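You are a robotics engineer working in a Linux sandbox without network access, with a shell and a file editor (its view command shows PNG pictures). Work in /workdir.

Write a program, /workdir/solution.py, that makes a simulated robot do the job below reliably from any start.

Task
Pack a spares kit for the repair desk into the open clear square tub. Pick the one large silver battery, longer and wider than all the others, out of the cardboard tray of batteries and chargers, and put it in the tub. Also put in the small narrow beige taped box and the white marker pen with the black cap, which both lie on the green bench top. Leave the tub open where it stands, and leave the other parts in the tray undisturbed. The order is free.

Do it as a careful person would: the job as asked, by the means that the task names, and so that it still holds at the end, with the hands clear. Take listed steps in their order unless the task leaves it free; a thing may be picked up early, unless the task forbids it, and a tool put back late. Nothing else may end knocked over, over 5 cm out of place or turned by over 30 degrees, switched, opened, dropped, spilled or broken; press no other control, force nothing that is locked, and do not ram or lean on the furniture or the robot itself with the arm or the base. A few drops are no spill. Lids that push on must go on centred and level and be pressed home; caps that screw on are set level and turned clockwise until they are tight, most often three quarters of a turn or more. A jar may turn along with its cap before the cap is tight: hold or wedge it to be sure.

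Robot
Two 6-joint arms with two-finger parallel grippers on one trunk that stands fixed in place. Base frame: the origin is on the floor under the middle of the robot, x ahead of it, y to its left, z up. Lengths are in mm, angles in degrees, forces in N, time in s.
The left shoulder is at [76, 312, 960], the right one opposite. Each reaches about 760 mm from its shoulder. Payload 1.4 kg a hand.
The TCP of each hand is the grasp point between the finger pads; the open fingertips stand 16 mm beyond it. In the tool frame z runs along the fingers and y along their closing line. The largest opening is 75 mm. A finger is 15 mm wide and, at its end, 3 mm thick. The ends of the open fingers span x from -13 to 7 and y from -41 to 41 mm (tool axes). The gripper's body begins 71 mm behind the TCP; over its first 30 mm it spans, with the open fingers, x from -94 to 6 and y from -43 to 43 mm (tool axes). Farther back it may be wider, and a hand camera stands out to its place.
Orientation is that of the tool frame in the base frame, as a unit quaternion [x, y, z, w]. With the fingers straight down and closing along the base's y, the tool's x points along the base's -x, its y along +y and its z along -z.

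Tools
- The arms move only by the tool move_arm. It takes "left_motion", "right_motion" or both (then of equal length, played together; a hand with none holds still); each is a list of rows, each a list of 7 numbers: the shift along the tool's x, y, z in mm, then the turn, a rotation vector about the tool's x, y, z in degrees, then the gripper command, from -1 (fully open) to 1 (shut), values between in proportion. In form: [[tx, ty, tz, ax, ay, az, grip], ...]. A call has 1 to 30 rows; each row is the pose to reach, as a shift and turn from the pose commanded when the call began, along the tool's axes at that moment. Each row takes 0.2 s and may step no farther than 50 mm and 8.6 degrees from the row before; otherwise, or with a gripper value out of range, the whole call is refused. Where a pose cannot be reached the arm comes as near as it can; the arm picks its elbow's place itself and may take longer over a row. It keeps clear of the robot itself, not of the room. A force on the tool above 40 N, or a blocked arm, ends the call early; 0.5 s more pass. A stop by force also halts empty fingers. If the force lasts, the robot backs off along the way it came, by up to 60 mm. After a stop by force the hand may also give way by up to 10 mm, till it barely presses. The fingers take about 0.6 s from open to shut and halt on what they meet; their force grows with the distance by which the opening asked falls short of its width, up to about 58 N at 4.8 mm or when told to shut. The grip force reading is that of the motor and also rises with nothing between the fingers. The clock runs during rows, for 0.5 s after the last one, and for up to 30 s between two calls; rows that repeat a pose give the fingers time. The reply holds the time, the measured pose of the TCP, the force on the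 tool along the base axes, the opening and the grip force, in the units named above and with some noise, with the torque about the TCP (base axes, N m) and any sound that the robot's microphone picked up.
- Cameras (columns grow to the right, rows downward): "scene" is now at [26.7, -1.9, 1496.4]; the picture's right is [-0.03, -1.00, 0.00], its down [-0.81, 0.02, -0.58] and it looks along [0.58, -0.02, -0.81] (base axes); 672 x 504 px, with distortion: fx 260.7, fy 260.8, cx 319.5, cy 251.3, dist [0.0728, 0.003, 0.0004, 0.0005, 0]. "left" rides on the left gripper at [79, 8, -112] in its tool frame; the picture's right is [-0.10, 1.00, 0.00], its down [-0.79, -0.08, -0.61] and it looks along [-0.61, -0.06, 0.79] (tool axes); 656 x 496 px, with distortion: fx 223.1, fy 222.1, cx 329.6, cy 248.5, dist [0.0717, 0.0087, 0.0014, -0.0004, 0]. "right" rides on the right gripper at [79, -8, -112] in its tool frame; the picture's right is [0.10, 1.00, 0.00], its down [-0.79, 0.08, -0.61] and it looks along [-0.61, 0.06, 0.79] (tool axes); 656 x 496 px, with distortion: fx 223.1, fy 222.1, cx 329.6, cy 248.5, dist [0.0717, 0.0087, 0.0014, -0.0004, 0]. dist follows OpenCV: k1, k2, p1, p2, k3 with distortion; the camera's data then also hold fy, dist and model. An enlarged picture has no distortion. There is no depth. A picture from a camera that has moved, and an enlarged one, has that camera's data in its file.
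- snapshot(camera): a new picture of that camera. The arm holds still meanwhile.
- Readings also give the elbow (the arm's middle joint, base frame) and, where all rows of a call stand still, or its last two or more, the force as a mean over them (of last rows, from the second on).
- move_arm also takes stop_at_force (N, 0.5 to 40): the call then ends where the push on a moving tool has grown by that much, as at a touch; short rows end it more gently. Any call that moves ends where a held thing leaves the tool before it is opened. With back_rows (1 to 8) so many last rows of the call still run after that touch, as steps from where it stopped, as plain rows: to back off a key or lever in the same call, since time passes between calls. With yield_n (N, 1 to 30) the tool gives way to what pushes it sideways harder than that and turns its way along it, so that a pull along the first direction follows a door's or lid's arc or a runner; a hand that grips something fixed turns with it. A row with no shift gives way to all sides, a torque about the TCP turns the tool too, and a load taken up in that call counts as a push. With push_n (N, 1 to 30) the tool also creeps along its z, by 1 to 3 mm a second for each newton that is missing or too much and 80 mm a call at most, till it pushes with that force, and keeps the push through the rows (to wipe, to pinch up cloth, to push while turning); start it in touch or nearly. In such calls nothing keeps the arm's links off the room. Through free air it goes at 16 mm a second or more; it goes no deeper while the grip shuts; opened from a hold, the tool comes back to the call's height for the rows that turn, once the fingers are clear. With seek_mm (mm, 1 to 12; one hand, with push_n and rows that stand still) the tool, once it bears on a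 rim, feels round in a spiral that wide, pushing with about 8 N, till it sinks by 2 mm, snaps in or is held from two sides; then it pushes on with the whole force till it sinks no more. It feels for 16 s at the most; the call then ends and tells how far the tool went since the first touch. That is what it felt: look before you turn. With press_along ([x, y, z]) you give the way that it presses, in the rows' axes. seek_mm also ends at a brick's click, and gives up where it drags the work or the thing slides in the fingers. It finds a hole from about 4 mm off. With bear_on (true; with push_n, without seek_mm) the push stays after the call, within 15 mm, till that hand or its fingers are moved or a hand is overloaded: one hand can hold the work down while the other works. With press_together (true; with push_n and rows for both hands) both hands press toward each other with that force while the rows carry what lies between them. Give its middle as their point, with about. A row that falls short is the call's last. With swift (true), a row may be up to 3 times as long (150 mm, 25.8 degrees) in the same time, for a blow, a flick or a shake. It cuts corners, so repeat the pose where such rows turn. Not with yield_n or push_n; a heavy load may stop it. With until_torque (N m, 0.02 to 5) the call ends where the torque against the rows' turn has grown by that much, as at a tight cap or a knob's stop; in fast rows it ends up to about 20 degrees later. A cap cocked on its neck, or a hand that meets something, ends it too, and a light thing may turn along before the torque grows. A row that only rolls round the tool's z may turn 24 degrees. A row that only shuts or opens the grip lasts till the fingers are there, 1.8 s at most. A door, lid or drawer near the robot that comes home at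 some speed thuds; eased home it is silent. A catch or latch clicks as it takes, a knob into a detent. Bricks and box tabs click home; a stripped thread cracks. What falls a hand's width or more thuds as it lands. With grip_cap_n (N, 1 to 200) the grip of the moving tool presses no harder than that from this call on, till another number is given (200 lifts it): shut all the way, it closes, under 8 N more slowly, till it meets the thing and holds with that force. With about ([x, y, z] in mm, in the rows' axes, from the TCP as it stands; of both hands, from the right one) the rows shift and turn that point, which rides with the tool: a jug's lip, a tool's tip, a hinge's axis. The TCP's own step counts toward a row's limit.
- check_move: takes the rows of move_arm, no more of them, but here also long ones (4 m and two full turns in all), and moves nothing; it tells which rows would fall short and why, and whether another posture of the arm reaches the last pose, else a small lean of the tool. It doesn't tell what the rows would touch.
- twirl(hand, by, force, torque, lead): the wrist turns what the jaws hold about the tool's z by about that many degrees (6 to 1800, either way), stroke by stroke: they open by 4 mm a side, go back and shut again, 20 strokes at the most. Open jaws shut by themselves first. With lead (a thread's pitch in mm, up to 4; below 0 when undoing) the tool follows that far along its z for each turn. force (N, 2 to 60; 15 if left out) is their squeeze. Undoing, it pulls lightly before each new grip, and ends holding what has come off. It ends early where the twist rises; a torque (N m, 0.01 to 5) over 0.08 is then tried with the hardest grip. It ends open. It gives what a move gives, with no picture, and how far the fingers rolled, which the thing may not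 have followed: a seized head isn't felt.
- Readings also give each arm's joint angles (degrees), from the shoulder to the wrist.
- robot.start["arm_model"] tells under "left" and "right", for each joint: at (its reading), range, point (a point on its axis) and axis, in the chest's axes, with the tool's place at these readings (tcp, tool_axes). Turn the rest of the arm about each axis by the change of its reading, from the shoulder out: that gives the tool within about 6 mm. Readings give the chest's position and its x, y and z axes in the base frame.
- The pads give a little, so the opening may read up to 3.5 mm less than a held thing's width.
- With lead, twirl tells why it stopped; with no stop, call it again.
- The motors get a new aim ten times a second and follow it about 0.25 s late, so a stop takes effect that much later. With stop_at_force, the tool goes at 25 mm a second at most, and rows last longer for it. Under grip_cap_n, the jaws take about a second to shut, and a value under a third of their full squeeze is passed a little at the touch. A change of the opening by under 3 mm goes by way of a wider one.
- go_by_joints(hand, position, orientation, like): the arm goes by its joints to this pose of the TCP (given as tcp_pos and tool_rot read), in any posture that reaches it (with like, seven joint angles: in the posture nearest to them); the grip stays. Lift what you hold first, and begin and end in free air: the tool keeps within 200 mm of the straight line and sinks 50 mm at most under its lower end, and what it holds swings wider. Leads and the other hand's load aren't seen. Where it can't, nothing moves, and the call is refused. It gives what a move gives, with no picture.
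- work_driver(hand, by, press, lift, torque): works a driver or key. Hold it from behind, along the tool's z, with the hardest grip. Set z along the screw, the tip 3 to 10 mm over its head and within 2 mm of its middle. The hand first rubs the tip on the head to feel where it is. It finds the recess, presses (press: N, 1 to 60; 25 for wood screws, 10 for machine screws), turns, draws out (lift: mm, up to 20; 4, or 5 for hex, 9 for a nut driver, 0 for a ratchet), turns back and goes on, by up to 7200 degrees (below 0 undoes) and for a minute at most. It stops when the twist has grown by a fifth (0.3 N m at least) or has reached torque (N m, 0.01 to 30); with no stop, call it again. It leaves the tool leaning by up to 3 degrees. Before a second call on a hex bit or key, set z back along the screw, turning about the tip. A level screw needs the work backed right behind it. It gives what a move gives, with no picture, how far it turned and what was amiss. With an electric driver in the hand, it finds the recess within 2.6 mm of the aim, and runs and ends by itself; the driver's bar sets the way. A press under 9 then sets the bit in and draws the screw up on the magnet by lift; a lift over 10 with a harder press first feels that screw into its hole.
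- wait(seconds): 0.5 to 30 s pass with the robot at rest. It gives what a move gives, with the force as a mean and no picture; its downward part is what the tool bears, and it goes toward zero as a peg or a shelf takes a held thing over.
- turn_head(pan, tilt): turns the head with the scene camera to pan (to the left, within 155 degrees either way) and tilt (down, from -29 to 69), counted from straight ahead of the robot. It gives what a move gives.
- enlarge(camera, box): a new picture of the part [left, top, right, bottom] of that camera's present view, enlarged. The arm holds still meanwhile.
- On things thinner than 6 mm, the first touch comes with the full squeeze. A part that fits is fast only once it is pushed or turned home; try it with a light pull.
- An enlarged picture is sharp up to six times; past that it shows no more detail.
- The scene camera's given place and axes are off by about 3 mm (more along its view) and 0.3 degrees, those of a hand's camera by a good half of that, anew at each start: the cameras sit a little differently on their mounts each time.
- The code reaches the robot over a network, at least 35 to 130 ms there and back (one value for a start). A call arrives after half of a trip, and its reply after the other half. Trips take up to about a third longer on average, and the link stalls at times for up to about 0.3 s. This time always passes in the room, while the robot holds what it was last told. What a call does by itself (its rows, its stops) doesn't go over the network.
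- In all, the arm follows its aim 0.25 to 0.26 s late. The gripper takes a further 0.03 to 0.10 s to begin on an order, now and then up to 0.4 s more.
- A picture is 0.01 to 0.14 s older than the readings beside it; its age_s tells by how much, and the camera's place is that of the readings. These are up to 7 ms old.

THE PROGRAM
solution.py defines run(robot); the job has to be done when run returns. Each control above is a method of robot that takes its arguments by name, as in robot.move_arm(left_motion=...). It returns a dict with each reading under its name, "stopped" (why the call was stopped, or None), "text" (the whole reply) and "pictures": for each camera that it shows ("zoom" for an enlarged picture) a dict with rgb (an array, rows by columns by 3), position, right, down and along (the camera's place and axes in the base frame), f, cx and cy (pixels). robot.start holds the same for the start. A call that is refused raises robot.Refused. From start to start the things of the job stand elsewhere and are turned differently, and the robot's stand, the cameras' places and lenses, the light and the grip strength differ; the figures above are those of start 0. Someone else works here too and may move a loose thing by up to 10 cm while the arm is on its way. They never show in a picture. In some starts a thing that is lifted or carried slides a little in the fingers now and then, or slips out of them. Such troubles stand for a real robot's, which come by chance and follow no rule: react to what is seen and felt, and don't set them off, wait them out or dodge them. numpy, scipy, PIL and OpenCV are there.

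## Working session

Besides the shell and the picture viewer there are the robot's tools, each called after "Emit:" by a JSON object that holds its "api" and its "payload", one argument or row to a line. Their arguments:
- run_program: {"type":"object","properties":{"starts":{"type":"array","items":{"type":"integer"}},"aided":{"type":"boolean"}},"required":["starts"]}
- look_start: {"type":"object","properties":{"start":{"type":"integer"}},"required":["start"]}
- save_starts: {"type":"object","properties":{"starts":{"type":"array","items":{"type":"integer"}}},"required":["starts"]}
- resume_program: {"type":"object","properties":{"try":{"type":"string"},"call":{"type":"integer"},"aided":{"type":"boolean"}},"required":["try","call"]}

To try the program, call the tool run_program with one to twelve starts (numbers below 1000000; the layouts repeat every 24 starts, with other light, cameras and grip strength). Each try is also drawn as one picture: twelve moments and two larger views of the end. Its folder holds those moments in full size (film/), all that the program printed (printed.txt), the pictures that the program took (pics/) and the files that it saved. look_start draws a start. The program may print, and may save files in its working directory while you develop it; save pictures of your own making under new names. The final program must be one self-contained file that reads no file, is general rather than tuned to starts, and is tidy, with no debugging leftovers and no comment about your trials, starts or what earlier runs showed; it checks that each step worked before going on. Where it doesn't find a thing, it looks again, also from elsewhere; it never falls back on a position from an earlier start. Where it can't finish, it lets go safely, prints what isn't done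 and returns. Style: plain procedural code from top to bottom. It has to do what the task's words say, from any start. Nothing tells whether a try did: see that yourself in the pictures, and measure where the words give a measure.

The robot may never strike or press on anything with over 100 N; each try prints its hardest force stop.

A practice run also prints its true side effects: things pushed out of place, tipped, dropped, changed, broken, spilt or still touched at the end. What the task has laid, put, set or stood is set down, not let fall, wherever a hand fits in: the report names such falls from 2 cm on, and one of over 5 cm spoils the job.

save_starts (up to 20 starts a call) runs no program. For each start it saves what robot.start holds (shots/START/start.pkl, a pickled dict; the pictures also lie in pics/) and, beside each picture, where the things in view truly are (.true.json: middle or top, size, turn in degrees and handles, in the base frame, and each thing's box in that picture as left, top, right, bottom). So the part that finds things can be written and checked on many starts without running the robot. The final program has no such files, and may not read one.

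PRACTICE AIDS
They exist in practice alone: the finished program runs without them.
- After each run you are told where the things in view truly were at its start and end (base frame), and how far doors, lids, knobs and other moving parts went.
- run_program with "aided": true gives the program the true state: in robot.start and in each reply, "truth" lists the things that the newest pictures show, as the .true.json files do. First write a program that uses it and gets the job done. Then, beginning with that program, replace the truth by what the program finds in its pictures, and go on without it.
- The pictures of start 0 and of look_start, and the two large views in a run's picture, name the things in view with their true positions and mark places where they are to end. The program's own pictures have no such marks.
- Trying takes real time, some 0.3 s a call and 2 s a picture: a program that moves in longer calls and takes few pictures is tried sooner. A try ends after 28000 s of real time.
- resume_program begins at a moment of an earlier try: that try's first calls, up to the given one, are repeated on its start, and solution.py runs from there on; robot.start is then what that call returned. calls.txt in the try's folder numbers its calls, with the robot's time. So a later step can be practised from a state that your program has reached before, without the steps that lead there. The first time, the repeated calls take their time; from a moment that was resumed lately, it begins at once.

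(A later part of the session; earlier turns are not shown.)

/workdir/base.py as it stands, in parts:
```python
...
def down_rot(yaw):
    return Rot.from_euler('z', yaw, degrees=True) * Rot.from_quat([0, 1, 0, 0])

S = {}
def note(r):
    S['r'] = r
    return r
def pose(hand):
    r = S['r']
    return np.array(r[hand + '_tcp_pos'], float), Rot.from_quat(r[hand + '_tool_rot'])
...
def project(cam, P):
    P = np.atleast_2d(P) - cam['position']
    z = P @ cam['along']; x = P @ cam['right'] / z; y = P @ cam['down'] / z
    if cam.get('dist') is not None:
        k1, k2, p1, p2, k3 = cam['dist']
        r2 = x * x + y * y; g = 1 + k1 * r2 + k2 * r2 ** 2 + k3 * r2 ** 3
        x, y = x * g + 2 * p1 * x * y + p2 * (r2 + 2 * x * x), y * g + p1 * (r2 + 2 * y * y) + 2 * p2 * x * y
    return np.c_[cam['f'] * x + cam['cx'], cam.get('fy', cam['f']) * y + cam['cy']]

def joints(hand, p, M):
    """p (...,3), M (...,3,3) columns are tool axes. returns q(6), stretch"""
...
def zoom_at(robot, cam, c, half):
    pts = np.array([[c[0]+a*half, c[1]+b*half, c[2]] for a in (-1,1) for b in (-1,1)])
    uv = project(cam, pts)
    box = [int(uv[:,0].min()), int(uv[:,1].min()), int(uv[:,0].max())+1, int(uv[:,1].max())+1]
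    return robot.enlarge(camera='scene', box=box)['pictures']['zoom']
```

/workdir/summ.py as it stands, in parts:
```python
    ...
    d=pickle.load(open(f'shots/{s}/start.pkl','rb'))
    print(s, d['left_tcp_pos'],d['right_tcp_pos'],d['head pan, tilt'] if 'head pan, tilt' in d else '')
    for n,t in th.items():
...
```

```bash
cd /workdir; cut -c1-200 runs/003_start0/printed.txt | head -30; cat > t3.py <<'E'
from base import *
G=pickle.load(open('runs/003_start0/geo.pkl','rb'))
ims=[]
for a,g,r,z,h in G:
    p=np.array(r['right_tcp_pos']);R=Rot.from_quat(r['right_tool_rot'])
    s=2.4
    u,v=np.meshgrid(np.arange(-135,135,1/s),np.arange(-230,40,1/s))
    P=np.stack([u,0*u,v],-1) if a==180 else np.stack([0*u,u,v],-1)
    uv=project(z,R.apply(P.reshape(-1,3))+p).reshape(*u.shape,2).astype(np.float32)
    im=cv2.remap(z['rgb'][...,::-1].copy(),uv,None,cv2.INTER_LINEAR)
    im=(255*(im/255.)**0.55).astype(np.uint8)
    o=im.copy()
    for k in range(-120,135,20):
        cv2.line(o,(int((k+135)*s),0),(int((k+135)*s),2000),(0,255,255),1); cv2.putText(im,str(k),(int((k+135)*s),12),0,0.4,(0,0,255))
    for k in range(-220,40,20):
        cv2.line(o,(0,int((k+230)*s)),(2000,int((k+230)*s)),(0,255,255),1); cv2.putText(im,str(k),(0,int((k+230)*s)),0,0.4,(0,0,255))
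    ims.append(cv2.addWeighted(im,0.8,o,0.2,0))
cv2.imwrite('v/a.png',np.vstack([np.hstack(ims[:3]),np.hstack(ims[3:])]))
E
python3 t3.py
```

```text
go right [436.9 -51.2 938.2] -> [436.2 -51.1 936.3] rot err [0.  0.4 0.2] F [-0.5, 0.9, 1.5] w 75.0 None [] 4.6
go right [436.9 -51.2 938.2] -> [436.6 -50.3 939.9] rot err [ 0.2 -0.3  0. ] F [2.7, 0.4, -0.9] w 75.0 None [] 7.9
go right [436.9 -51.2 938.2] -> [437.3 -51.1 939.9] rot err [ 0.1 -0.4 -0.1] F [1.1, 1.4, 0.2] w 30.1 None [] 9.9
go right [436.9 -51.2 938.2] -> [435.6 -51.8 936.1] rot err [-0.4  0.2  0. ] F [1.0, -0.2, -1.2] w 0.0 None [] 11.8
go right [436.9 -51.2 938.2] -> [436.9 -50.4 937.1] rot err [ 0.1  0.3 -0.2] F [-2.4, 0.0, 2.3] w 0.0 None [] 15.7
go right [436.9 -51.2 938.2] -> [437.1 -51.5 935.8] rot err [-0.2  0.5 -0.1] F [-1.8, 1.1, 0.9] w 75.0 None [] 17.6
every row is in reach
go right [ 500 -300  780] -> [ 500.7 -300.5  789.9] rot err [ 0.2 -0.3  0. ] F [-9.9, 0.0, 0.0] w 38.1 None [] 21.1
[-0.1, 57.2, 0.0, 63.3, 59.2, 89.8, -0.1] (array([ 0.        , 58.19764597, 63.75973952, 58.04261451, 90.        ,
        0.        ]), np.float64(467.9082415388727))
every row is in reach
go right [ 520 -300  780] -> [ 523.8 -300.2  781.9] rot err [-0.1 -0.8  0.3] F [-12.4, 0.7, 1.4] w 38.1 None [] 22.1
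[0.0, 64.2, 0.0, 51.5, 63.5, 90.1, -0.3] (array([ 0.        , 64.21197535, 52.02579251, 63.76223215, 90.        ,
        0.        ]), np.float64(487.7480112722142))
every row is in reach
go right [ 530 -300  780] -> [ 530.  -299.9  780.3] rot err [-0.2  0.1  0. ] F [-13.3, -0.8, 0.9] w 38.1 None [] 23.1
[0.1, 68.1, 0.0, 44.3, 67.7, 90.2, 0.0] (array([ 0.        , 67.97319028, 44.60289641, 67.42391331, 90.        ,
        0.        ]), np.float64(497.67270620358516))
every row is in reach
go right [ 540 -300  780] -> [ 537.9 -299.7  776.8] rot err [-0.1  0.7  0. ] F [2.0, 0.0, -0.2] w 38.1 None [] 24.0
[0.1, 73.6, 0.0, 34.2, 72.9, 90.1, 0.0] (array([ 0.        , 72.90783528, 34.77158069, 72.32058403, 90.        ,
        0.        ]), np.float64(507.60035707237245))
every row is in reach
go right [ 545 -300  780] -> [ 544.7 -300.4  777.2] rot err [ 0.  -0.1 -0.1] F [8.2, -0.2, -0.3] w 38.1 None [] 25.0
[-0.1, 75.8, 0.0, 29.5, 74.5, 90.0, 0.0] (array([ 0.        , 76.54346034, 27.46294984, 75.99358982, 90.        ,
        0.        ]), np.float64(512.5652373113104))
every row is in reach
go right [ 550 -300  780] -> [ 543.5 -299.5  774.1] rot err [0.  1.3 0.1] F [7.0, 1.0, -2.3] w 38.1 None [] 26.0
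[0.1, 81.1, 0.0, 19.7, 80.4, 90.0, 0.0] (array([ 0.        , 83.30342206, 13.76      , 82.93657794, 90.        ,
        0.        ]), np.float64(517.5307937698008))
```

View /workdir/v/a.png

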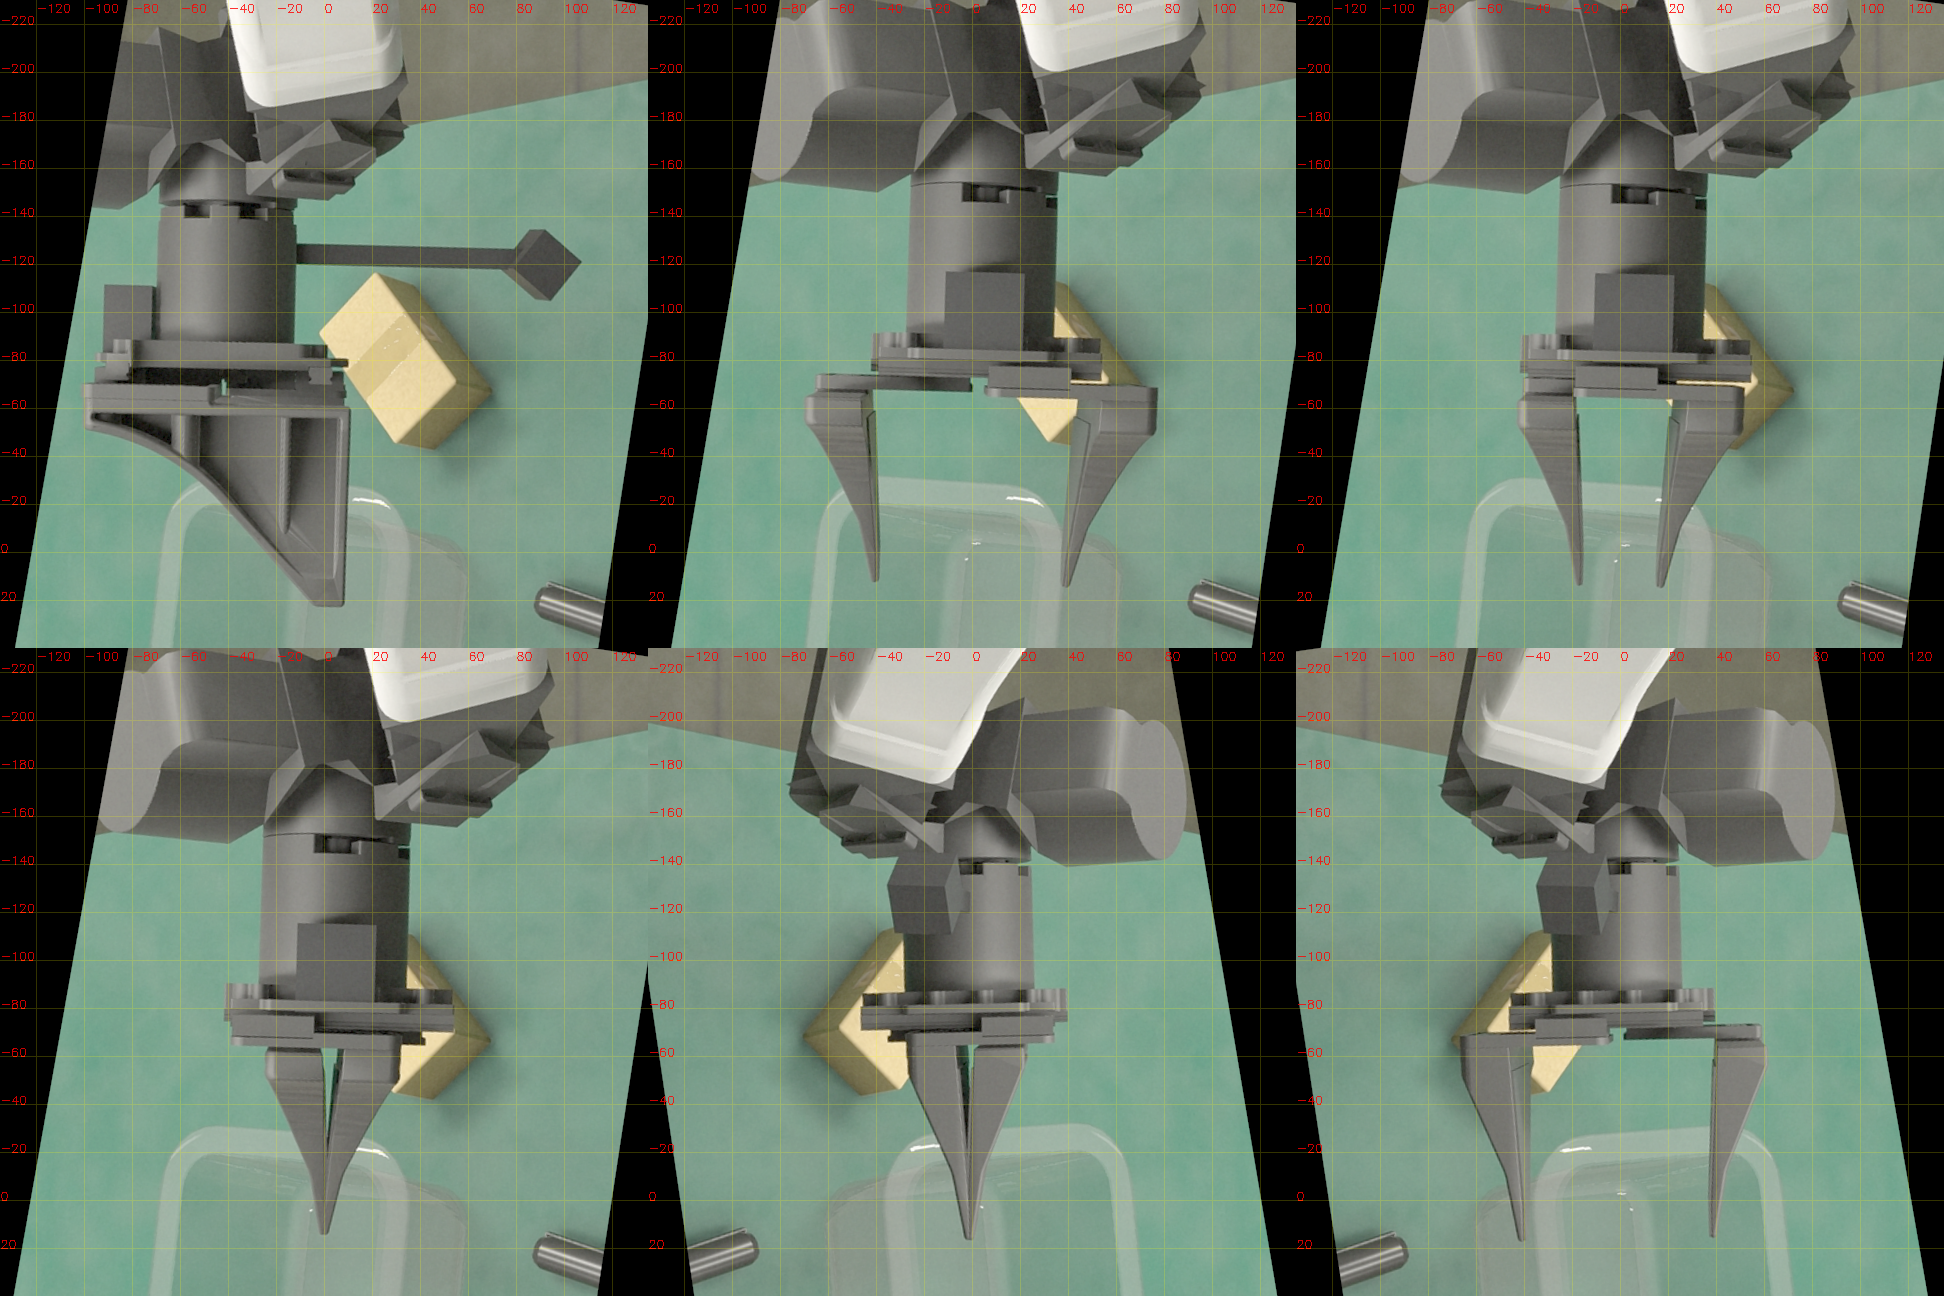

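```bash
cd /workdir; cat > t4.py <<'E'
from base import *
import json
def load(f):
    c=json.load(open(f+'.json'))
    for k in ('position','right','down','along'): c[k]=np.array(c[k])
    c['rgb']=cv2.imread(f+'.png')[...,::-1].copy(); return c
def orth(c,ctr,yaw,half,grid):
    s=330/half
    u,v=np.meshgrid((np.arange(660)-330)/s,(np.arange(660)-330)/s)
    P=Rot.from_euler('z',yaw,degrees=True).apply(np.stack([u,-v,0*u],-1).reshape(-1,3))+ctr
    im=cv2.remap(c['rgb'][...,::-1].copy(),project(c,P).reshape(660,660,2).astype(np.float32),None,cv2.INTER_CUBIC)
    if half>90: im=np.clip((im-30.)*2.5,0,255).astype(np.uint8)
    o=im.copy()
    for k in range(-200,200,grid):
        q=int(k*s+330)
        cv2.line(o,(q,0),(q,660),(0,255,255)); cv2.line(o,(0,q),(660,q),(0,255,255)); cv2.putText(im,str(k),(q,12),0,0.35,(0,0,255)); cv2.putText(im,str(-k),(0,q),0,0.35,(0,0,255))
    return cv2.addWeighted(im,.85,o,.15,0)
if __name__=='__main__':
    d='runs/002_start0/pics/'
    ims=[orth(load(d+'008_zoom'),[553,-5,820],85,100,10),orth(load(d+'008_zoom'),[553,-5,720],85,100,10),orth(load(d+'006_zoom'),[570,355,733],-92,60,10),orth(load(d+'010_zoom'),[524,-165,760],-51,60,10),orth(load(d+'011_zoom'),[379,-17,729],-16,80,10)]
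    ims.append(cv2.resize(np.clip((load(d+'008_zoom')['rgb'][:420,160:580,::-1]-30.)*2.5,0,255).astype(np.uint8),(660,660),interpolation=cv2.INTER_CUBIC))
    cv2.imwrite('v/a.png',np.vstack([np.hstack(ims[:3]),np.hstack(ims[3:])]))
E
python3 t4.py
```

```text
(no output)
```

View /workdir/v/a.png

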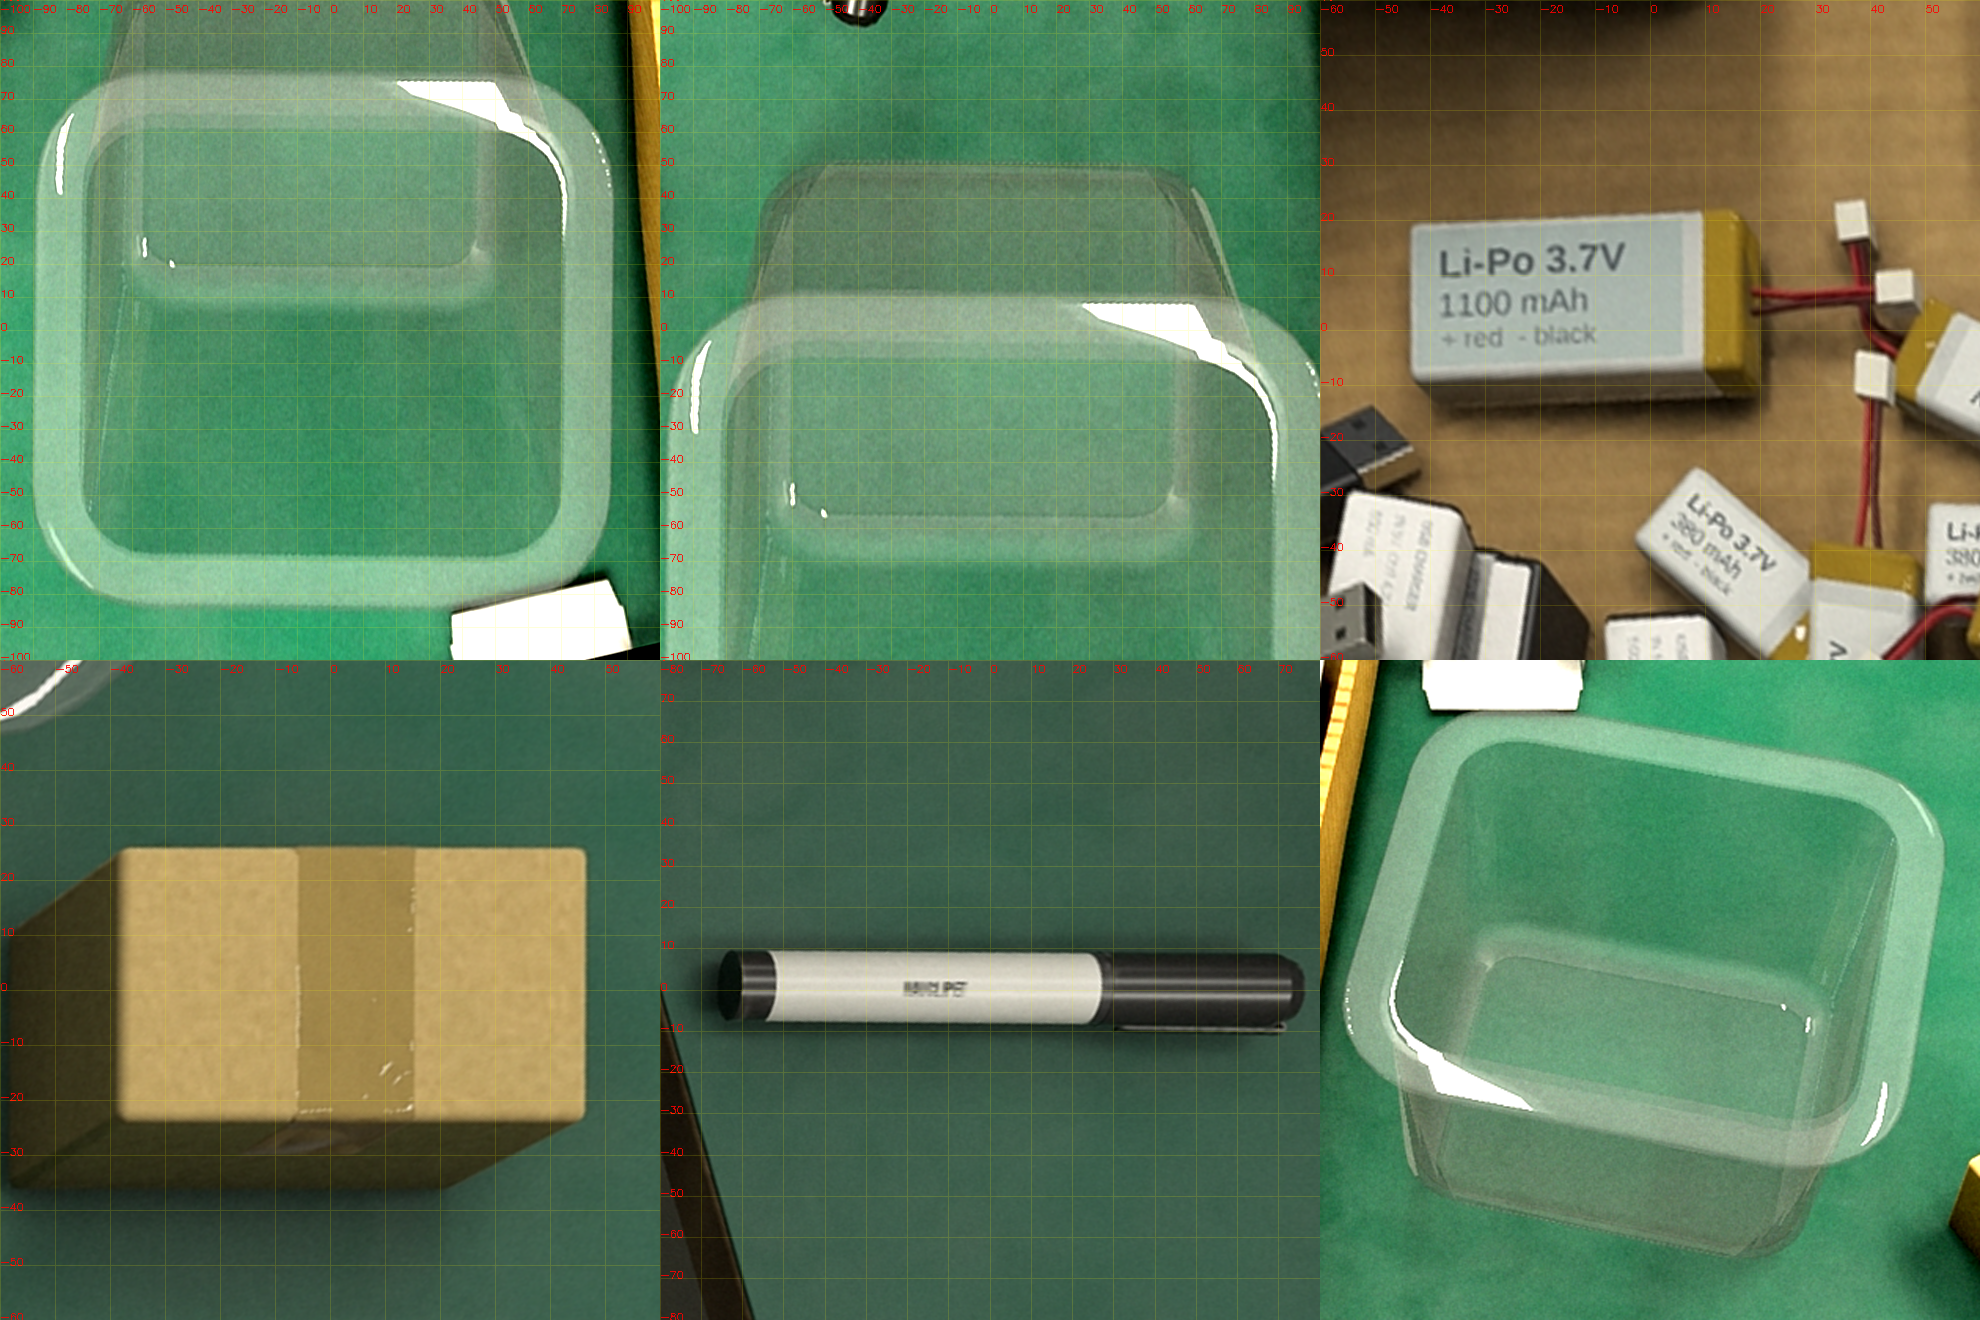

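```bash
cd /workdir; cat >> base.py <<'E'

def tool_pose(hand, q):
    side = 1 if hand == 'left' else -1
    q1, q2, q3, q4, q5, q6 = np.radians(q)
    a = -side * q1
    e, n, up = np.array([np.cos(a), np.sin(a), 0]), np.array([-np.sin(a), np.cos(a), 0]), np.array([0, 0, 1.])
    way = lambda t: e * np.sin(t) + up * np.cos(t)
    pitch = q2 + q3 + q4
    W = np.array([60, 300 * side, 960.]) + 20 * e + 264 * way(q2) + 252.25 * way(q2 + q3 - np.radians(13.76)) + 74 * way(pitch)
    b = side * (q5 - np.pi / 2)
    z = way(pitch) * np.cos(b) + n * np.sin(b)
    x = Rot.from_rotvec(-side * q6 * z).apply(way(pitch + np.pi / 2))
    return W + 44 * x + 166.35 * z, Rot.from_matrix(np.c_[x, np.cross(z, x), z])
CMD = {}
def sync(robot, hand, p, R):
    note(robot.go_by_joints(hand=hand, position=[float(v) for v in p], orientation=[float(v) for v in R.as_quat()]))
    CMD[hand] = (np.array(p, float), R)
def mv(robot, hand, p, R, grip, step=30, turn=7, jo=False, hold=0, quiet=False, **kw):
    p0, R0 = CMD[hand]; p = np.array(p, float)
    w = (R0.inv() * R).as_rotvec(degrees=True)
    n = max(1, int(np.ceil(max(np.linalg.norm(p - p0) / step, np.linalg.norm(w) / turn))))
    if jo:
        n = min(30, int(n * 1.3) + 1)
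        qa, qb = joints(hand, p0, R0.as_matrix())[0], joints(hand, p, R.as_matrix())[0]
        path = [tool_pose(hand, qa + (qb - qa) * k / n) for k in range(1, n + 1)]
    else:
        path = [(p0 + (p - p0) * k / n, R0 * Rot.from_rotvec(w * k / n, degrees=True)) for k in range(1, n + 1)]
    rows = [[*map(float, R0.inv().apply(a - p0)), *map(float, (R0.inv() * A).as_rotvec(degrees=True)), float(grip)] for a, A in path]
    rows += [rows[-1]] * hold
    r = note(robot.move_arm(**{hand + '_motion': rows}, **kw))
    CMD[hand] = path[-1]
    q, Q = pose(hand)
    if not quiet: print(hand[0], np.round(p, 1), 'err', np.round(q - p, 1), np.round((Q * R.inv()).as_rotvec(degrees=True), 1), 'dq', np.round(np.delete(r[hand+'_joint angles'],2)-joints(hand,p,R.as_matrix())[0],1), 'F', r[hand + '_force'], r['stopped'] or '', 'REACH' if 'reach' in r['text'] else '')
    return r
def lean(hand, p, yaw, tilt):
    a = np.arctan2(p[1] - (300 if hand == 'left' else -300), p[0] - 60)
    return Rot.from_rotvec(np.array([np.sin(a), -np.cos(a), 0]) * tilt, degrees=True) * down_rot(yaw)
def auto(hand, p, yaw):
    for t in range(0, 80):
        q, D = joints(hand, np.array(p, float), lean(hand, p, yaw, t).as_matrix())
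        if D < 508 and q[3] < 84: break
    return lean(hand, p, yaw, t)
np.set_printoptions(precision=1,suppress=True,linewidth=200)
E
cat base.py > solution.py; cat >> solution.py <<'E'
def run(robot):
    note(robot.start)
    out={'zoom':[], 'hand':[]}
    sync(robot,'right',[230,-500,1000],down_rot(-40))
    sync(robot,'left',[210,550,1000],down_rot(40))
    r=note(robot.turn_head(pan=8,tilt=57))
    r=robot.snapshot(camera='scene')
    cam=r['pictures']['scene']; out['scene']=cam
    T={t['name']:t for t in r['truth']}; out['truth']=T
    for c,h in (([550,370,730],290),([560,-90,730],300),(T['large battery']['centre'],130),(T['clear kit tub']['centre'],150),(T['narrow taped box']['centre'],130),(T['marker pen']['centre'],130)):
        out['zoom'].append(zoom_at(robot,cam,c,h))
    def snap(hand,tag):
        r=robot.snapshot(camera=hand)
        out['hand'].append(dict(tag=tag,hand=hand,cam=r['pictures'][hand],truth=r['truth'],p=pose(hand)[0],q=pose(hand)[1].as_quat(),w=S['r'][hand+'_gripper_width']))
    b=np.array(T['large battery']['centre'])+[0,17,0]
    for h,yaw in ((140,0),(140,88),(140,-92),(70,-92)):
        p=b+[0,0,h]
        mv(robot,'left',p,auto('left',p,yaw),-0.3,jo=True); snap('left','battery')
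    p=b+[0,0,170]; mv(robot,'left',p,auto('left',p,-92),-0.3,jo=True)
    p=np.array(T['clear kit tub']['centre'])+[-20,10,110]
    mv(robot,'left',p,auto('left',p,-27),0.25,jo=True); snap('left','tub')
    mv(robot,'left',[210,550,1000],down_rot(40),-1,jo=True)
    for n in ('narrow taped box','marker pen'):
        b=np.array(T[n]['centre']); az=np.degrees(np.arctan2(b[1]+300,b[0]-60)); yaw=(T[n]['yaw']-az+90)%180-90+az
        for h in (160,80):
            p=b+[0,0,h]; mv(robot,'right',p,auto('right',p,yaw),-1,jo=True); snap('right',n)
        if n=='marker pen':
            for z in (770,760,755,750,747,744,741,738,735,732,729,726,723,720,715):
                p=np.r_[b[:2],z]; mv(robot,'right',p,auto('right',p,yaw),-0.3,step=10)
            snap('right','touch')
            for z in (730,740,750,760):
                p=np.r_[b[:2],z]; mv(robot,'right',p,auto('right',p,yaw),-0.3,step=10)
        p=b+[0,0,160]; mv(robot,'right',p,auto('right',p,yaw),-1,jo=True)
    p=np.array(T['clear kit tub']['centre'])+[-20,-10,120]
    mv(robot,'right',p,auto('right',p,27),-0.3,jo=True); snap('right','tub')
    mv(robot,'right',[230,-500,1000],down_rot(-40),-1,jo=True)
    pickle.dump(out,open('data.pkl','wb'))
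E
```

```text
(no output)
```

Emit:
{"api": "run_program", "payload": {
  "starts": [1,2],
  "aided": true
}}

```text
start 1: the program ran to its end; ended at 75 s after 55 calls; force stops 0; side effects: none; picture: runs/004_start1/film.png
truly, at the start (base frame, mm): large battery middle [570.0, 406.0, 731.0], turned -92.0 degrees; clear kit tub middle [639.0, 40.0, 770.0], turned -176.0 degrees; narrow taped box middle [516.0, -103.0, 740.0], turned -171.0 degrees; marker pen middle [434.0, -3.0, 729.0], turned -32.0 degrees; kit leaflet middle [357.0, 528.0, 753.0], its own corners [[386.0, 570.0, 752.0], [333.0, 574.0, 752.0], [327.0, 486.0, 752.0], [381.0, 483.0, 753.0]], 100% lying open; folded leaflet middle [358.0, 517.0, 749.0], turned 179.0 degrees; fitting guide middle [387.0, 518.0, 756.0], its own corners [[441.0, 569.0, 734.0], [327.0, 567.0, 759.0], [329.0, 467.0, 764.0], [444.0, 469.0, 739.0]], 100% lying open; folded leaflet middle [358.0, 520.0, 732.0], turned 179.0 degrees; folded leaflet middle [358.0, 519.0, 728.0], turned 178.0 degrees; small battery middle [360.0, 386.0, 750.0], turned 140.0 degrees; small battery middle [371.0, 401.0, 743.0], turned 77.0 degrees; small battery middle [405.0, 390.0, 744.0], turned 0.0 degrees; small battery middle [367.0, 399.0, 735.0], turned 108.0 degrees; usb charger middle [440.0, 479.0, 758.0], turned -150.0 degrees; small battery middle [368.0, 379.0, 728.0], turned -162.0 degrees; usb charger middle [430.0, 469.0, 737.0], turned -64.0 degrees
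truly, at the end (base frame, mm): large battery middle [570.0, 406.0, 731.0], turned -92.0 degrees; clear kit tub middle [639.0, 40.0, 770.0], turned -176.0 degrees; narrow taped box middle [516.0, -103.0, 740.0], turned -171.0 degrees; marker pen middle [434.0, -3.0, 729.0], turned -32.0 degrees; folded leaflet middle [358.0, 517.0, 749.0], turned 179.0 degrees; fitting guide middle [387.0, 518.0, 756.0], its own corners [[441.0, 569.0, 734.0], [327.0, 567.0, 759.0], [329.0, 467.0, 764.0], [444.0, 469.0, 739.0]], 100% lying open; usb charger middle [440.0, 479.0, 758.0], turned -150.0 degrees; small battery middle [360.0, 386.0, 750.0], turned 140.0 degrees; small battery middle [371.0, 401.0, 743.0], turned 77.0 degrees; small battery middle [405.0, 390.0, 744.0], turned 0.0 degrees; usb charger middle [430.0, 469.0, 737.0], turned -64.0 degrees; usb charger middle [442.0, 478.0, 749.0], turned -156.0 degrees; small battery middle [367.0, 399.0, 735.0], turned 108.0 degrees; usb charger middle [454.0, 518.0, 742.0], turned -178.0 degrees; small battery middle [368.0, 379.0, 728.0], turned -162.0 degrees; usb charger middle [442.0, 443.0, 743.0], turned -150.0 degrees
truly, parts that move: ring-marked carton tongue turns from 18 (shut) to 108 (open) degrees: 100 at the start, 100 to 100 on the way, 100 at the end; dot-marked carton bottom tongue turns from 18 (shut) to 108 (open) degrees: 108 at the start, 108 to 108 on the way, 108 at the end; ring-marked carton lid turns from 0 (shut) to 150 (open) degrees: 88 at the start, 88 to 88 on the way, 88 at the end; dot-marked carton bottom lid turns from 0 (shut) to 150 (open) degrees: 90 at the start, 90 to 90 on the way, 90 at the end; dot-marked carton bottom seam-side flap turns from 0 (shut) to 120 (open) degrees: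 90 at the start, 90 to 90 on the way, 90 at the end; ring-marked carton seam-side flap turns from 0 (shut) to 120 (open) degrees: 92 at the start, 92 to 92 on the way, 92 at the end; dot-marked carton bottom plain-side flap turns from 0 (shut) to 120 (open) degrees: 89.9 at the start, 89.9 to 89.9 on the way, 89.9 at the end; ring-marked carton plain-side flap turns from 0 (shut) to 120 (open) degrees: 92 at the start, 92 to 92 on the way, 92 at the end
 -0.3] F [1.0, -0.4, 1.6]  
r [434.  -3. 770.] err [2.4 1.1 7.1] [ 0.5 -0.6  0.2] dq [-0.  -0.7 -0.2  0.1 -0.2 -0.2] F [-2.3, -1.1, 0.4]  
r [434.  -3. 760.] err [1.9 1.5 4.9] [ 0.5 -0.4  0.2] dq [-0.  -0.4 -0.3  0.1 -0.2 -0.2] F [-2.5, -2.7, 1.1]  
r [434.  -3. 755.] err [0.9 0.9 4.9] [ 0.2 -0.1  0.2] dq [-0.  -0.3 -0.6  0.7 -0.2 -0.2] F [-8.7, -5.7, 1.7]  
r [434.  -3. 750.] err [2.  1.5 7.4] [ 0.4 -0.2  0.2] dq [-0.  -0.5 -0.7  0.8 -0.2 -0.2] F [-1.7, -2.4, 1.2]  
r [434.  -3. 747.] err [3.4 2.6 7.9] [ 0.6 -0.7  0.2] dq [-0.  -0.5 -0.8  0.5 -0.2 -0.2] F [0.5, 0.1, 2.2]  
r [434.  -3. 744.] err [3.4 2.3 8.5] [ 0.5 -0.6  0.2] dq [-0.  -0.6 -0.9  0.6 -0.2 -0.2] F [0.2, -0.9, 1.1]  
r [434.  -3. 741.] err [3.  2.3 8.8] [ 0.5 -0.6  0.2] dq [-0.  -0.8 -0.8  0.6 -0.2 -0.2] F [0.0, -0.8, 1.0]  
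r [434.  -3. 738.] err [1.8 1.2 7.1] [ 0.3 -0.2  0.2] dq [-0.  -0.4 -0.8  0.9 -0.2 -0.2] F [-2.4, -1.3, 1.3]  
r [434.  -3. 735.] err [2.4 0.7 6.7] [ 0.3 -0.2  0.1] dq [-0.1 -0.3 -0.9  0.9 -0.2 -0.2] F [-2.1, -1.6, 1.0]  
r [434.  -3. 732.] err [3.  0.8 7.3] [ 0.3 -0.2  0.1] dq [-0.1 -0.4 -0.9  1.  -0.2 -0.2] F [-3.1, -2.8, 2.1]  
r [434.  -3. 729.] err [ 2.8  1.2 10.1] [ 0.3 -0.2  0.1] dq [-0.1 -0.7 -1.   1.4 -0.2 -0.2] F [-6.5, -4.7, 3.3]  
r [434.  -3. 726.] err [ 2.9  1.1 13.1] [ 0.3 -0.2  0.1] dq [-0.1 -1.1 -1.   1.7 -0.2 -0.2] F [-0.9, -0.6, 5.2]  
r [434.  -3. 723.] err [ 3.   1.1 15.9] [ 0.3 -0.2  0.1] dq [-0.1 -1.4 -1.   2.  -0.2 -0.2] F [-1.9, -0.9, 4.5]  
r [434.  -3. 720.] err [ 2.2  2.  18.9] [ 0.3 -0.2  0.2] dq [-0.  -1.8 -1.   2.4 -0.2 -0.2] F [0.4, 1.0, 4.6]  
r [434.  -3. 715.] err [ 2.3  1.7 23.5] [ 0.3 -0.2  0.2] dq [-0.  -2.3 -1.   2.9 -0.2 -0.2] F [-1.5, -2.0, 7.6]  
r [434.  -3. 730.] err [2.2 1.8 9.2] [ 0.4 -0.2  0.3] dq [-0.  -0.6 -1.   1.2 -0.2 -0.3] F [3.1, 1.2, 2.5]  
r [434.  -3. 740.] err [ 2.4  1.3 -0.2] [ 0.4 -0.2  0.2] dq [-0.1  0.3 -0.5 -0.3 -0.2 -0.3] F [7.0, 3.4, -0.5]  
r [434.  -3. 750.] err [-3.3 -2.3 -9.2] [-0.4  1.   0.2] dq [-0.   1.3 -0.2  0.  -0.2 -0.3] F [3.5, 2.2, -2.0]  
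r [434.  -3. 760.] err [-3.7 -3.6 -8.6] [-0.5  1.1  0.2] dq [-0.1  1.1  0.1 -0.  -0.2 -0.3] F [0.5, 0.2, -3.5]  
r [434.  -3. 889.] err [ -1.3  -1.9 -10.7] [-0.4  1.   0.2] dq [-0.1  0.7  1.3 -0.9 -0.2 -0.3] F [-3.9, -3.6, -2.0]  
r [619.  30. 890.] err [-2.   2.2  5.5] [ 0.2 -0.2 -0.1] dq [ 0.3 -0.7  0.3  0.   0.3  0.3] F [-13.7, -7.5, -1.1]  
r [ 230. -500. 1000.] err [ 1.6 -1.6 -2.1] [-0.1  0.  -0.1] dq [ 0.2  0.5 -0.  -0.4  0.1  0.2] F [5.4, -4.2, 2.8]

start 2: the program ran to its end; ended at 74 s after 55 calls; force stops 0; side effects: none; picture: runs/004_start2/film.png
truly, at the start (base frame, mm): large battery middle [620.0, 355.0, 731.0], turned -92.0 degrees; clear kit tub middle [675.0, -8.0, 770.0], turned -16.0 degrees; narrow taped box middle [380.0, -182.0, 740.0], turned 116.0 degrees; marker pen middle [477.0, -35.0, 729.0], turned 160.0 degrees; kit leaflet middle [407.0, 478.0, 753.0], its own corners [[437.0, 520.0, 752.0], [383.0, 524.0, 752.0], [377.0, 436.0, 752.0], [431.0, 432.0, 753.0]], 100% lying open; folded leaflet middle [407.0, 469.0, 752.0], turned -178.0 degrees; folded leaflet middle [408.0, 467.0, 749.0], turned 179.0 degrees; folded leaflet middle [408.0, 472.0, 740.0], turned 177.0 degrees; fitting guide middle [437.0, 468.0, 756.0], its own corners [[491.0, 518.0, 734.0], [378.0, 517.0, 759.0], [380.0, 417.0, 764.0], [495.0, 419.0, 739.0]], 100% lying open; folded leaflet middle [409.0, 470.0, 732.0], turned 179.0 degrees; folded leaflet middle [408.0, 469.0, 728.0], turned 178.0 degrees; small battery middle [410.0, 336.0, 750.0], turned 140.0 degrees; small battery middle [421.0, 350.0, 743.0], turned 77.0 degrees; small battery middle [455.0, 340.0, 744.0], turned 0.0 degrees; small battery middle [417.0, 349.0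, 735.0], turned 108.0 degrees; usb charger middle [491.0, 429.0, 758.0], turned -150.0 degrees
truly, at the end (base frame, mm): large battery middle [620.0, 355.0, 731.0], turned -92.0 degrees; clear kit tub middle [676.0, -8.0, 770.0], turned -16.0 degrees; narrow taped box middle [380.0, -182.0, 740.0], turned 116.0 degrees; marker pen middle [477.0, -35.0, 729.0], turned 160.0 degrees; fitting guide middle [437.0, 468.0, 756.0], its own corners [[491.0, 518.0, 734.0], [378.0, 517.0, 759.0], [380.0, 417.0, 764.0], [495.0, 419.0, 739.0]], 100% lying open; usb charger middle [491.0, 429.0, 758.0], turned -150.0 degrees; small battery middle [410.0, 336.0, 750.0], turned 140.0 degrees; small battery middle [421.0, 350.0, 743.0], turned 77.0 degrees; usb charger middle [480.0, 419.0, 737.0], turned -64.0 degrees; usb charger middle [492.0, 427.0, 749.0], turned -156.0 degrees; small battery middle [417.0, 349.0, 735.0], turned 108.0 degrees; small battery middle [455.0, 340.0, 744.0], turned 0.0 degrees; usb charger middle [504.0, 467.0, 742.0], turned -178.0 degrees; usb charger middle [511.0, 515.0, 729.0], turned -164.0 degrees; usb charger middle [524.0, 497.0, 740.0], turned -170.0 degrees; usb charger middle [492.0, 393.0, 743.0], turned -150.0 degrees
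truly, parts that move: ring-marked carton tongue turns from 18 (shut) to 108 (open) degrees: 100 at the start, 100 to 100 on the way, 100 at the end; dot-marked carton bottom tongue turns from 18 (shut) to 108 (open) degrees: 108 at the start, 108 to 108 on the way, 108 at the end; ring-marked carton lid turns from 0 (shut) to 150 (open) degrees: 88 at the start, 88 to 88 on the way, 88 at the end; dot-marked carton bottom lid turns from 0 (shut) to 150 (open) degrees: 90 at the start, 90 to 90 on the way, 90 at the end; dot-marked carton bottom seam-side flap turns from 0 (shut) to 120 (open) degrees: 90 at the start, 90 to 90 on the way, 90 at the end; dot-marked carton bottom plain-side flap turns from 0 (shut) to 120 (open) degrees: 89.9 at the start, 89.9 to 89.9 on the way, 89.9 at the end; ring-marked carton seam-side flap turns from 0 (shut) to 120 (open) degrees: 92 at the start, 92 to 92 on the way, 92 at the end; ring-marked carton plain-side flap turns from 0 (shut) to 120 (open) degrees: 92 at the start, 92 to 92 on the way, 92 at the end
 [477. -35. 770.] err [ 0.8 -0.1  6.2] [ 0.3 -0.2 -0.1] dq [-0.1 -0.9  0.3  0.2 -0.2 -0. ] F [-0.4, 0.6, 0.7]  
r [477. -35. 760.] err [3.4 1.7 9.1] [ 0.6 -0.8 -0.1] dq [-0.1 -0.8 -0.5  0.3 -0.2 -0. ] F [0.1, -0.1, 2.5]  
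r [477. -35. 755.] err [ 3.6  2.  13.6] [ 0.7 -0.9 -0.1] dq [-0.1 -1.2 -0.9  1.  -0.2  0.1] F [1.6, 0.0, 5.0]  
r [477. -35. 750.] err [ 4.5  1.  18.6] [ 0.8 -0.9 -0.2] dq [-0.2 -1.6 -1.   1.5 -0.2 -0. ] F [7.4, 4.2, 5.8]  
r [477. -35. 747.] err [ 4.   2.1 20.8] [ 0.7 -0.9 -0. ] dq [-0.  -1.9 -1.1  1.8 -0.1 -0. ] F [-2.4, -0.6, 7.7]  
r [477. -35. 744.] err [ 4.2  2.2 23.5] [ 0.7 -1.2 -0.1] dq [-0.  -2.4 -0.6  1.7 -0.1  0.1] F [-1.9, -1.4, 6.7]  
r [477. -35. 741.] err [ 4.2  1.9 26.1] [ 0.7 -1.2 -0.1] dq [-0.1 -2.6 -0.8  2.1 -0.1  0.1] F [-2.9, -2.0, 9.3]  
r [477. -35. 738.] err [ 4.2  2.1 29. ] [ 0.7 -1.2 -0.1] dq [-0.1 -2.9 -0.9  2.5 -0.1  0.1] F [0.2, -0.5, 8.3]  
r [477. -35. 735.] err [ 4.2  2.4 31.8] [ 0.7 -1.2 -0.1] dq [-0.  -3.2 -1.   2.8 -0.1  0.1] F [-1.1, 0.3, 9.4]  
r [477. -35. 732.] err [ 4.3  2.4 34.6] [ 0.8 -1.2 -0. ] dq [-0.  -3.5 -1.   3.2 -0.1  0.1] F [-2.7, -1.5, 10.0]  
r [477. -35. 729.] err [ 4.5  2.6 37.5] [ 0.8 -1.3 -0. ] dq [-0.  -3.8 -1.1  3.4 -0.1  0.1] F [-3.8, -0.7, 10.3]  
r [477. -35. 726.] err [ 4.4  3.  40.1] [ 0.8 -1.3 -0. ] dq [-0.  -4.  -1.1  3.8 -0.1  0.1] F [-7.1, -4.6, 13.0]  
r [477. -35. 723.] err [ 4.7  2.8 43. ] [ 0.8 -1.3 -0. ] dq [-0.  -4.4 -1.2  4.  -0.1  0.1] F [-7.5, -4.2, 11.7]  
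r [477. -35. 720.] err [ 4.6  3.2 45.4] [ 0.8 -1.3 -0. ] dq [-0.  -4.7 -1.2  4.4 -0.1  0.1] F [-11.9, -6.5, 13.4]  
r [477. -35. 715.] err [ 4.7  3.2 50.2] [ 0.8 -1.2 -0. ] dq [-0.  -5.  -1.7  5.2 -0.1  0.1] F [-14.1, -7.8, 14.3]  
r [477. -35. 730.] err [ 5.   2.6 36.5] [ 0.8 -1.3 -0. ] dq [-0.  -3.4 -1.6  3.6 -0.1  0.1] F [-6.2, -3.4, 11.3]  
r [477. -35. 740.] err [ 5.1  2.5 27.1] [ 0.8 -1.3 -0. ] dq [-0.1 -2.5 -1.3  2.3 -0.1  0.1] F [-0.9, 0.5, 8.1]  
r [477. -35. 750.] err [ 5.1  2.5 17.9] [ 0.8 -1.3 -0. ] dq [-0.1 -1.7 -0.8  1.  -0.1  0.1] F [5.5, 2.8, 4.5]  
r [477. -35. 760.] err [4.5 2.6 8.6] [ 0.8 -1.3 -0. ] dq [-0.  -1.  -0.1 -0.4 -0.1  0.1] F [4.9, 2.8, 2.4]  
r [477. -35. 889.] err [ 0.2 -2.  -9.6] [-0.7  0.9 -0.2] dq [-0.2  1.4 -0.4  0.2  0.1  0. ] F [11.0, 6.7, -0.3]  
r [655. -18. 890.] err [-2.2  1.6  7.2] [ 0.2  0.1 -0.1] dq [ 0.2 -0.5 -0.5  1.1  0.1  0.4] F [-5.4, -2.1, -1.7]  
r [ 230. -500. 1000.] err [ 1.9 -1.3 -1.6] [ 0.1 -0.  -0.2] dq [ 0.1  0.5 -0.2 -0.3 -0.1  0.4] F [1.3, -2.7, 0.7]
```

```bash
cd /workdir; cat > t5.py <<'E'
from base import *
import sys
D=pickle.load(open(sys.argv[1],'rb'))
ims=[]
for h in D['hand']:
    im=h['cam']['rgb'][...,::-1].copy()
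    for n in ('large battery','clear kit tub','narrow taped box','marker pen'):
        t=D['truth'][n]
        C=np.array([[-.5,-.5,.5],[.5,-.5,.5],[.5,.5,.5],[-.5,.5,.5]])*t['size']
        C=np.vstack([np.linspace(C[i],C[i-1],20) for i in range(4)])
        P=Rot.from_euler('z',t['yaw'],degrees=True).apply(C)+t['centre']
        P=P[(P-h['cam']['position'])@h['cam']['along']>20]
        for u,v in project(h['cam'],P):
            if abs(u)<2000 and abs(v)<2000: cv2.circle(im,(int(u),int(v)),1,(0,0,255),-1)
    cv2.putText(im,h['hand']+' '+h['tag'],(5,20),0,.6,(0,255,255))
    ims.append(im)
while len(ims)%3: ims.append(ims[0]*0)
cv2.imwrite('v/a.png',np.vstack([np.hstack(ims[i:i+3]) for i in range(0,len(ims),3)]))
E
python3 t5.py runs/004_start2/data.pkl
```

```text
(no output)
```

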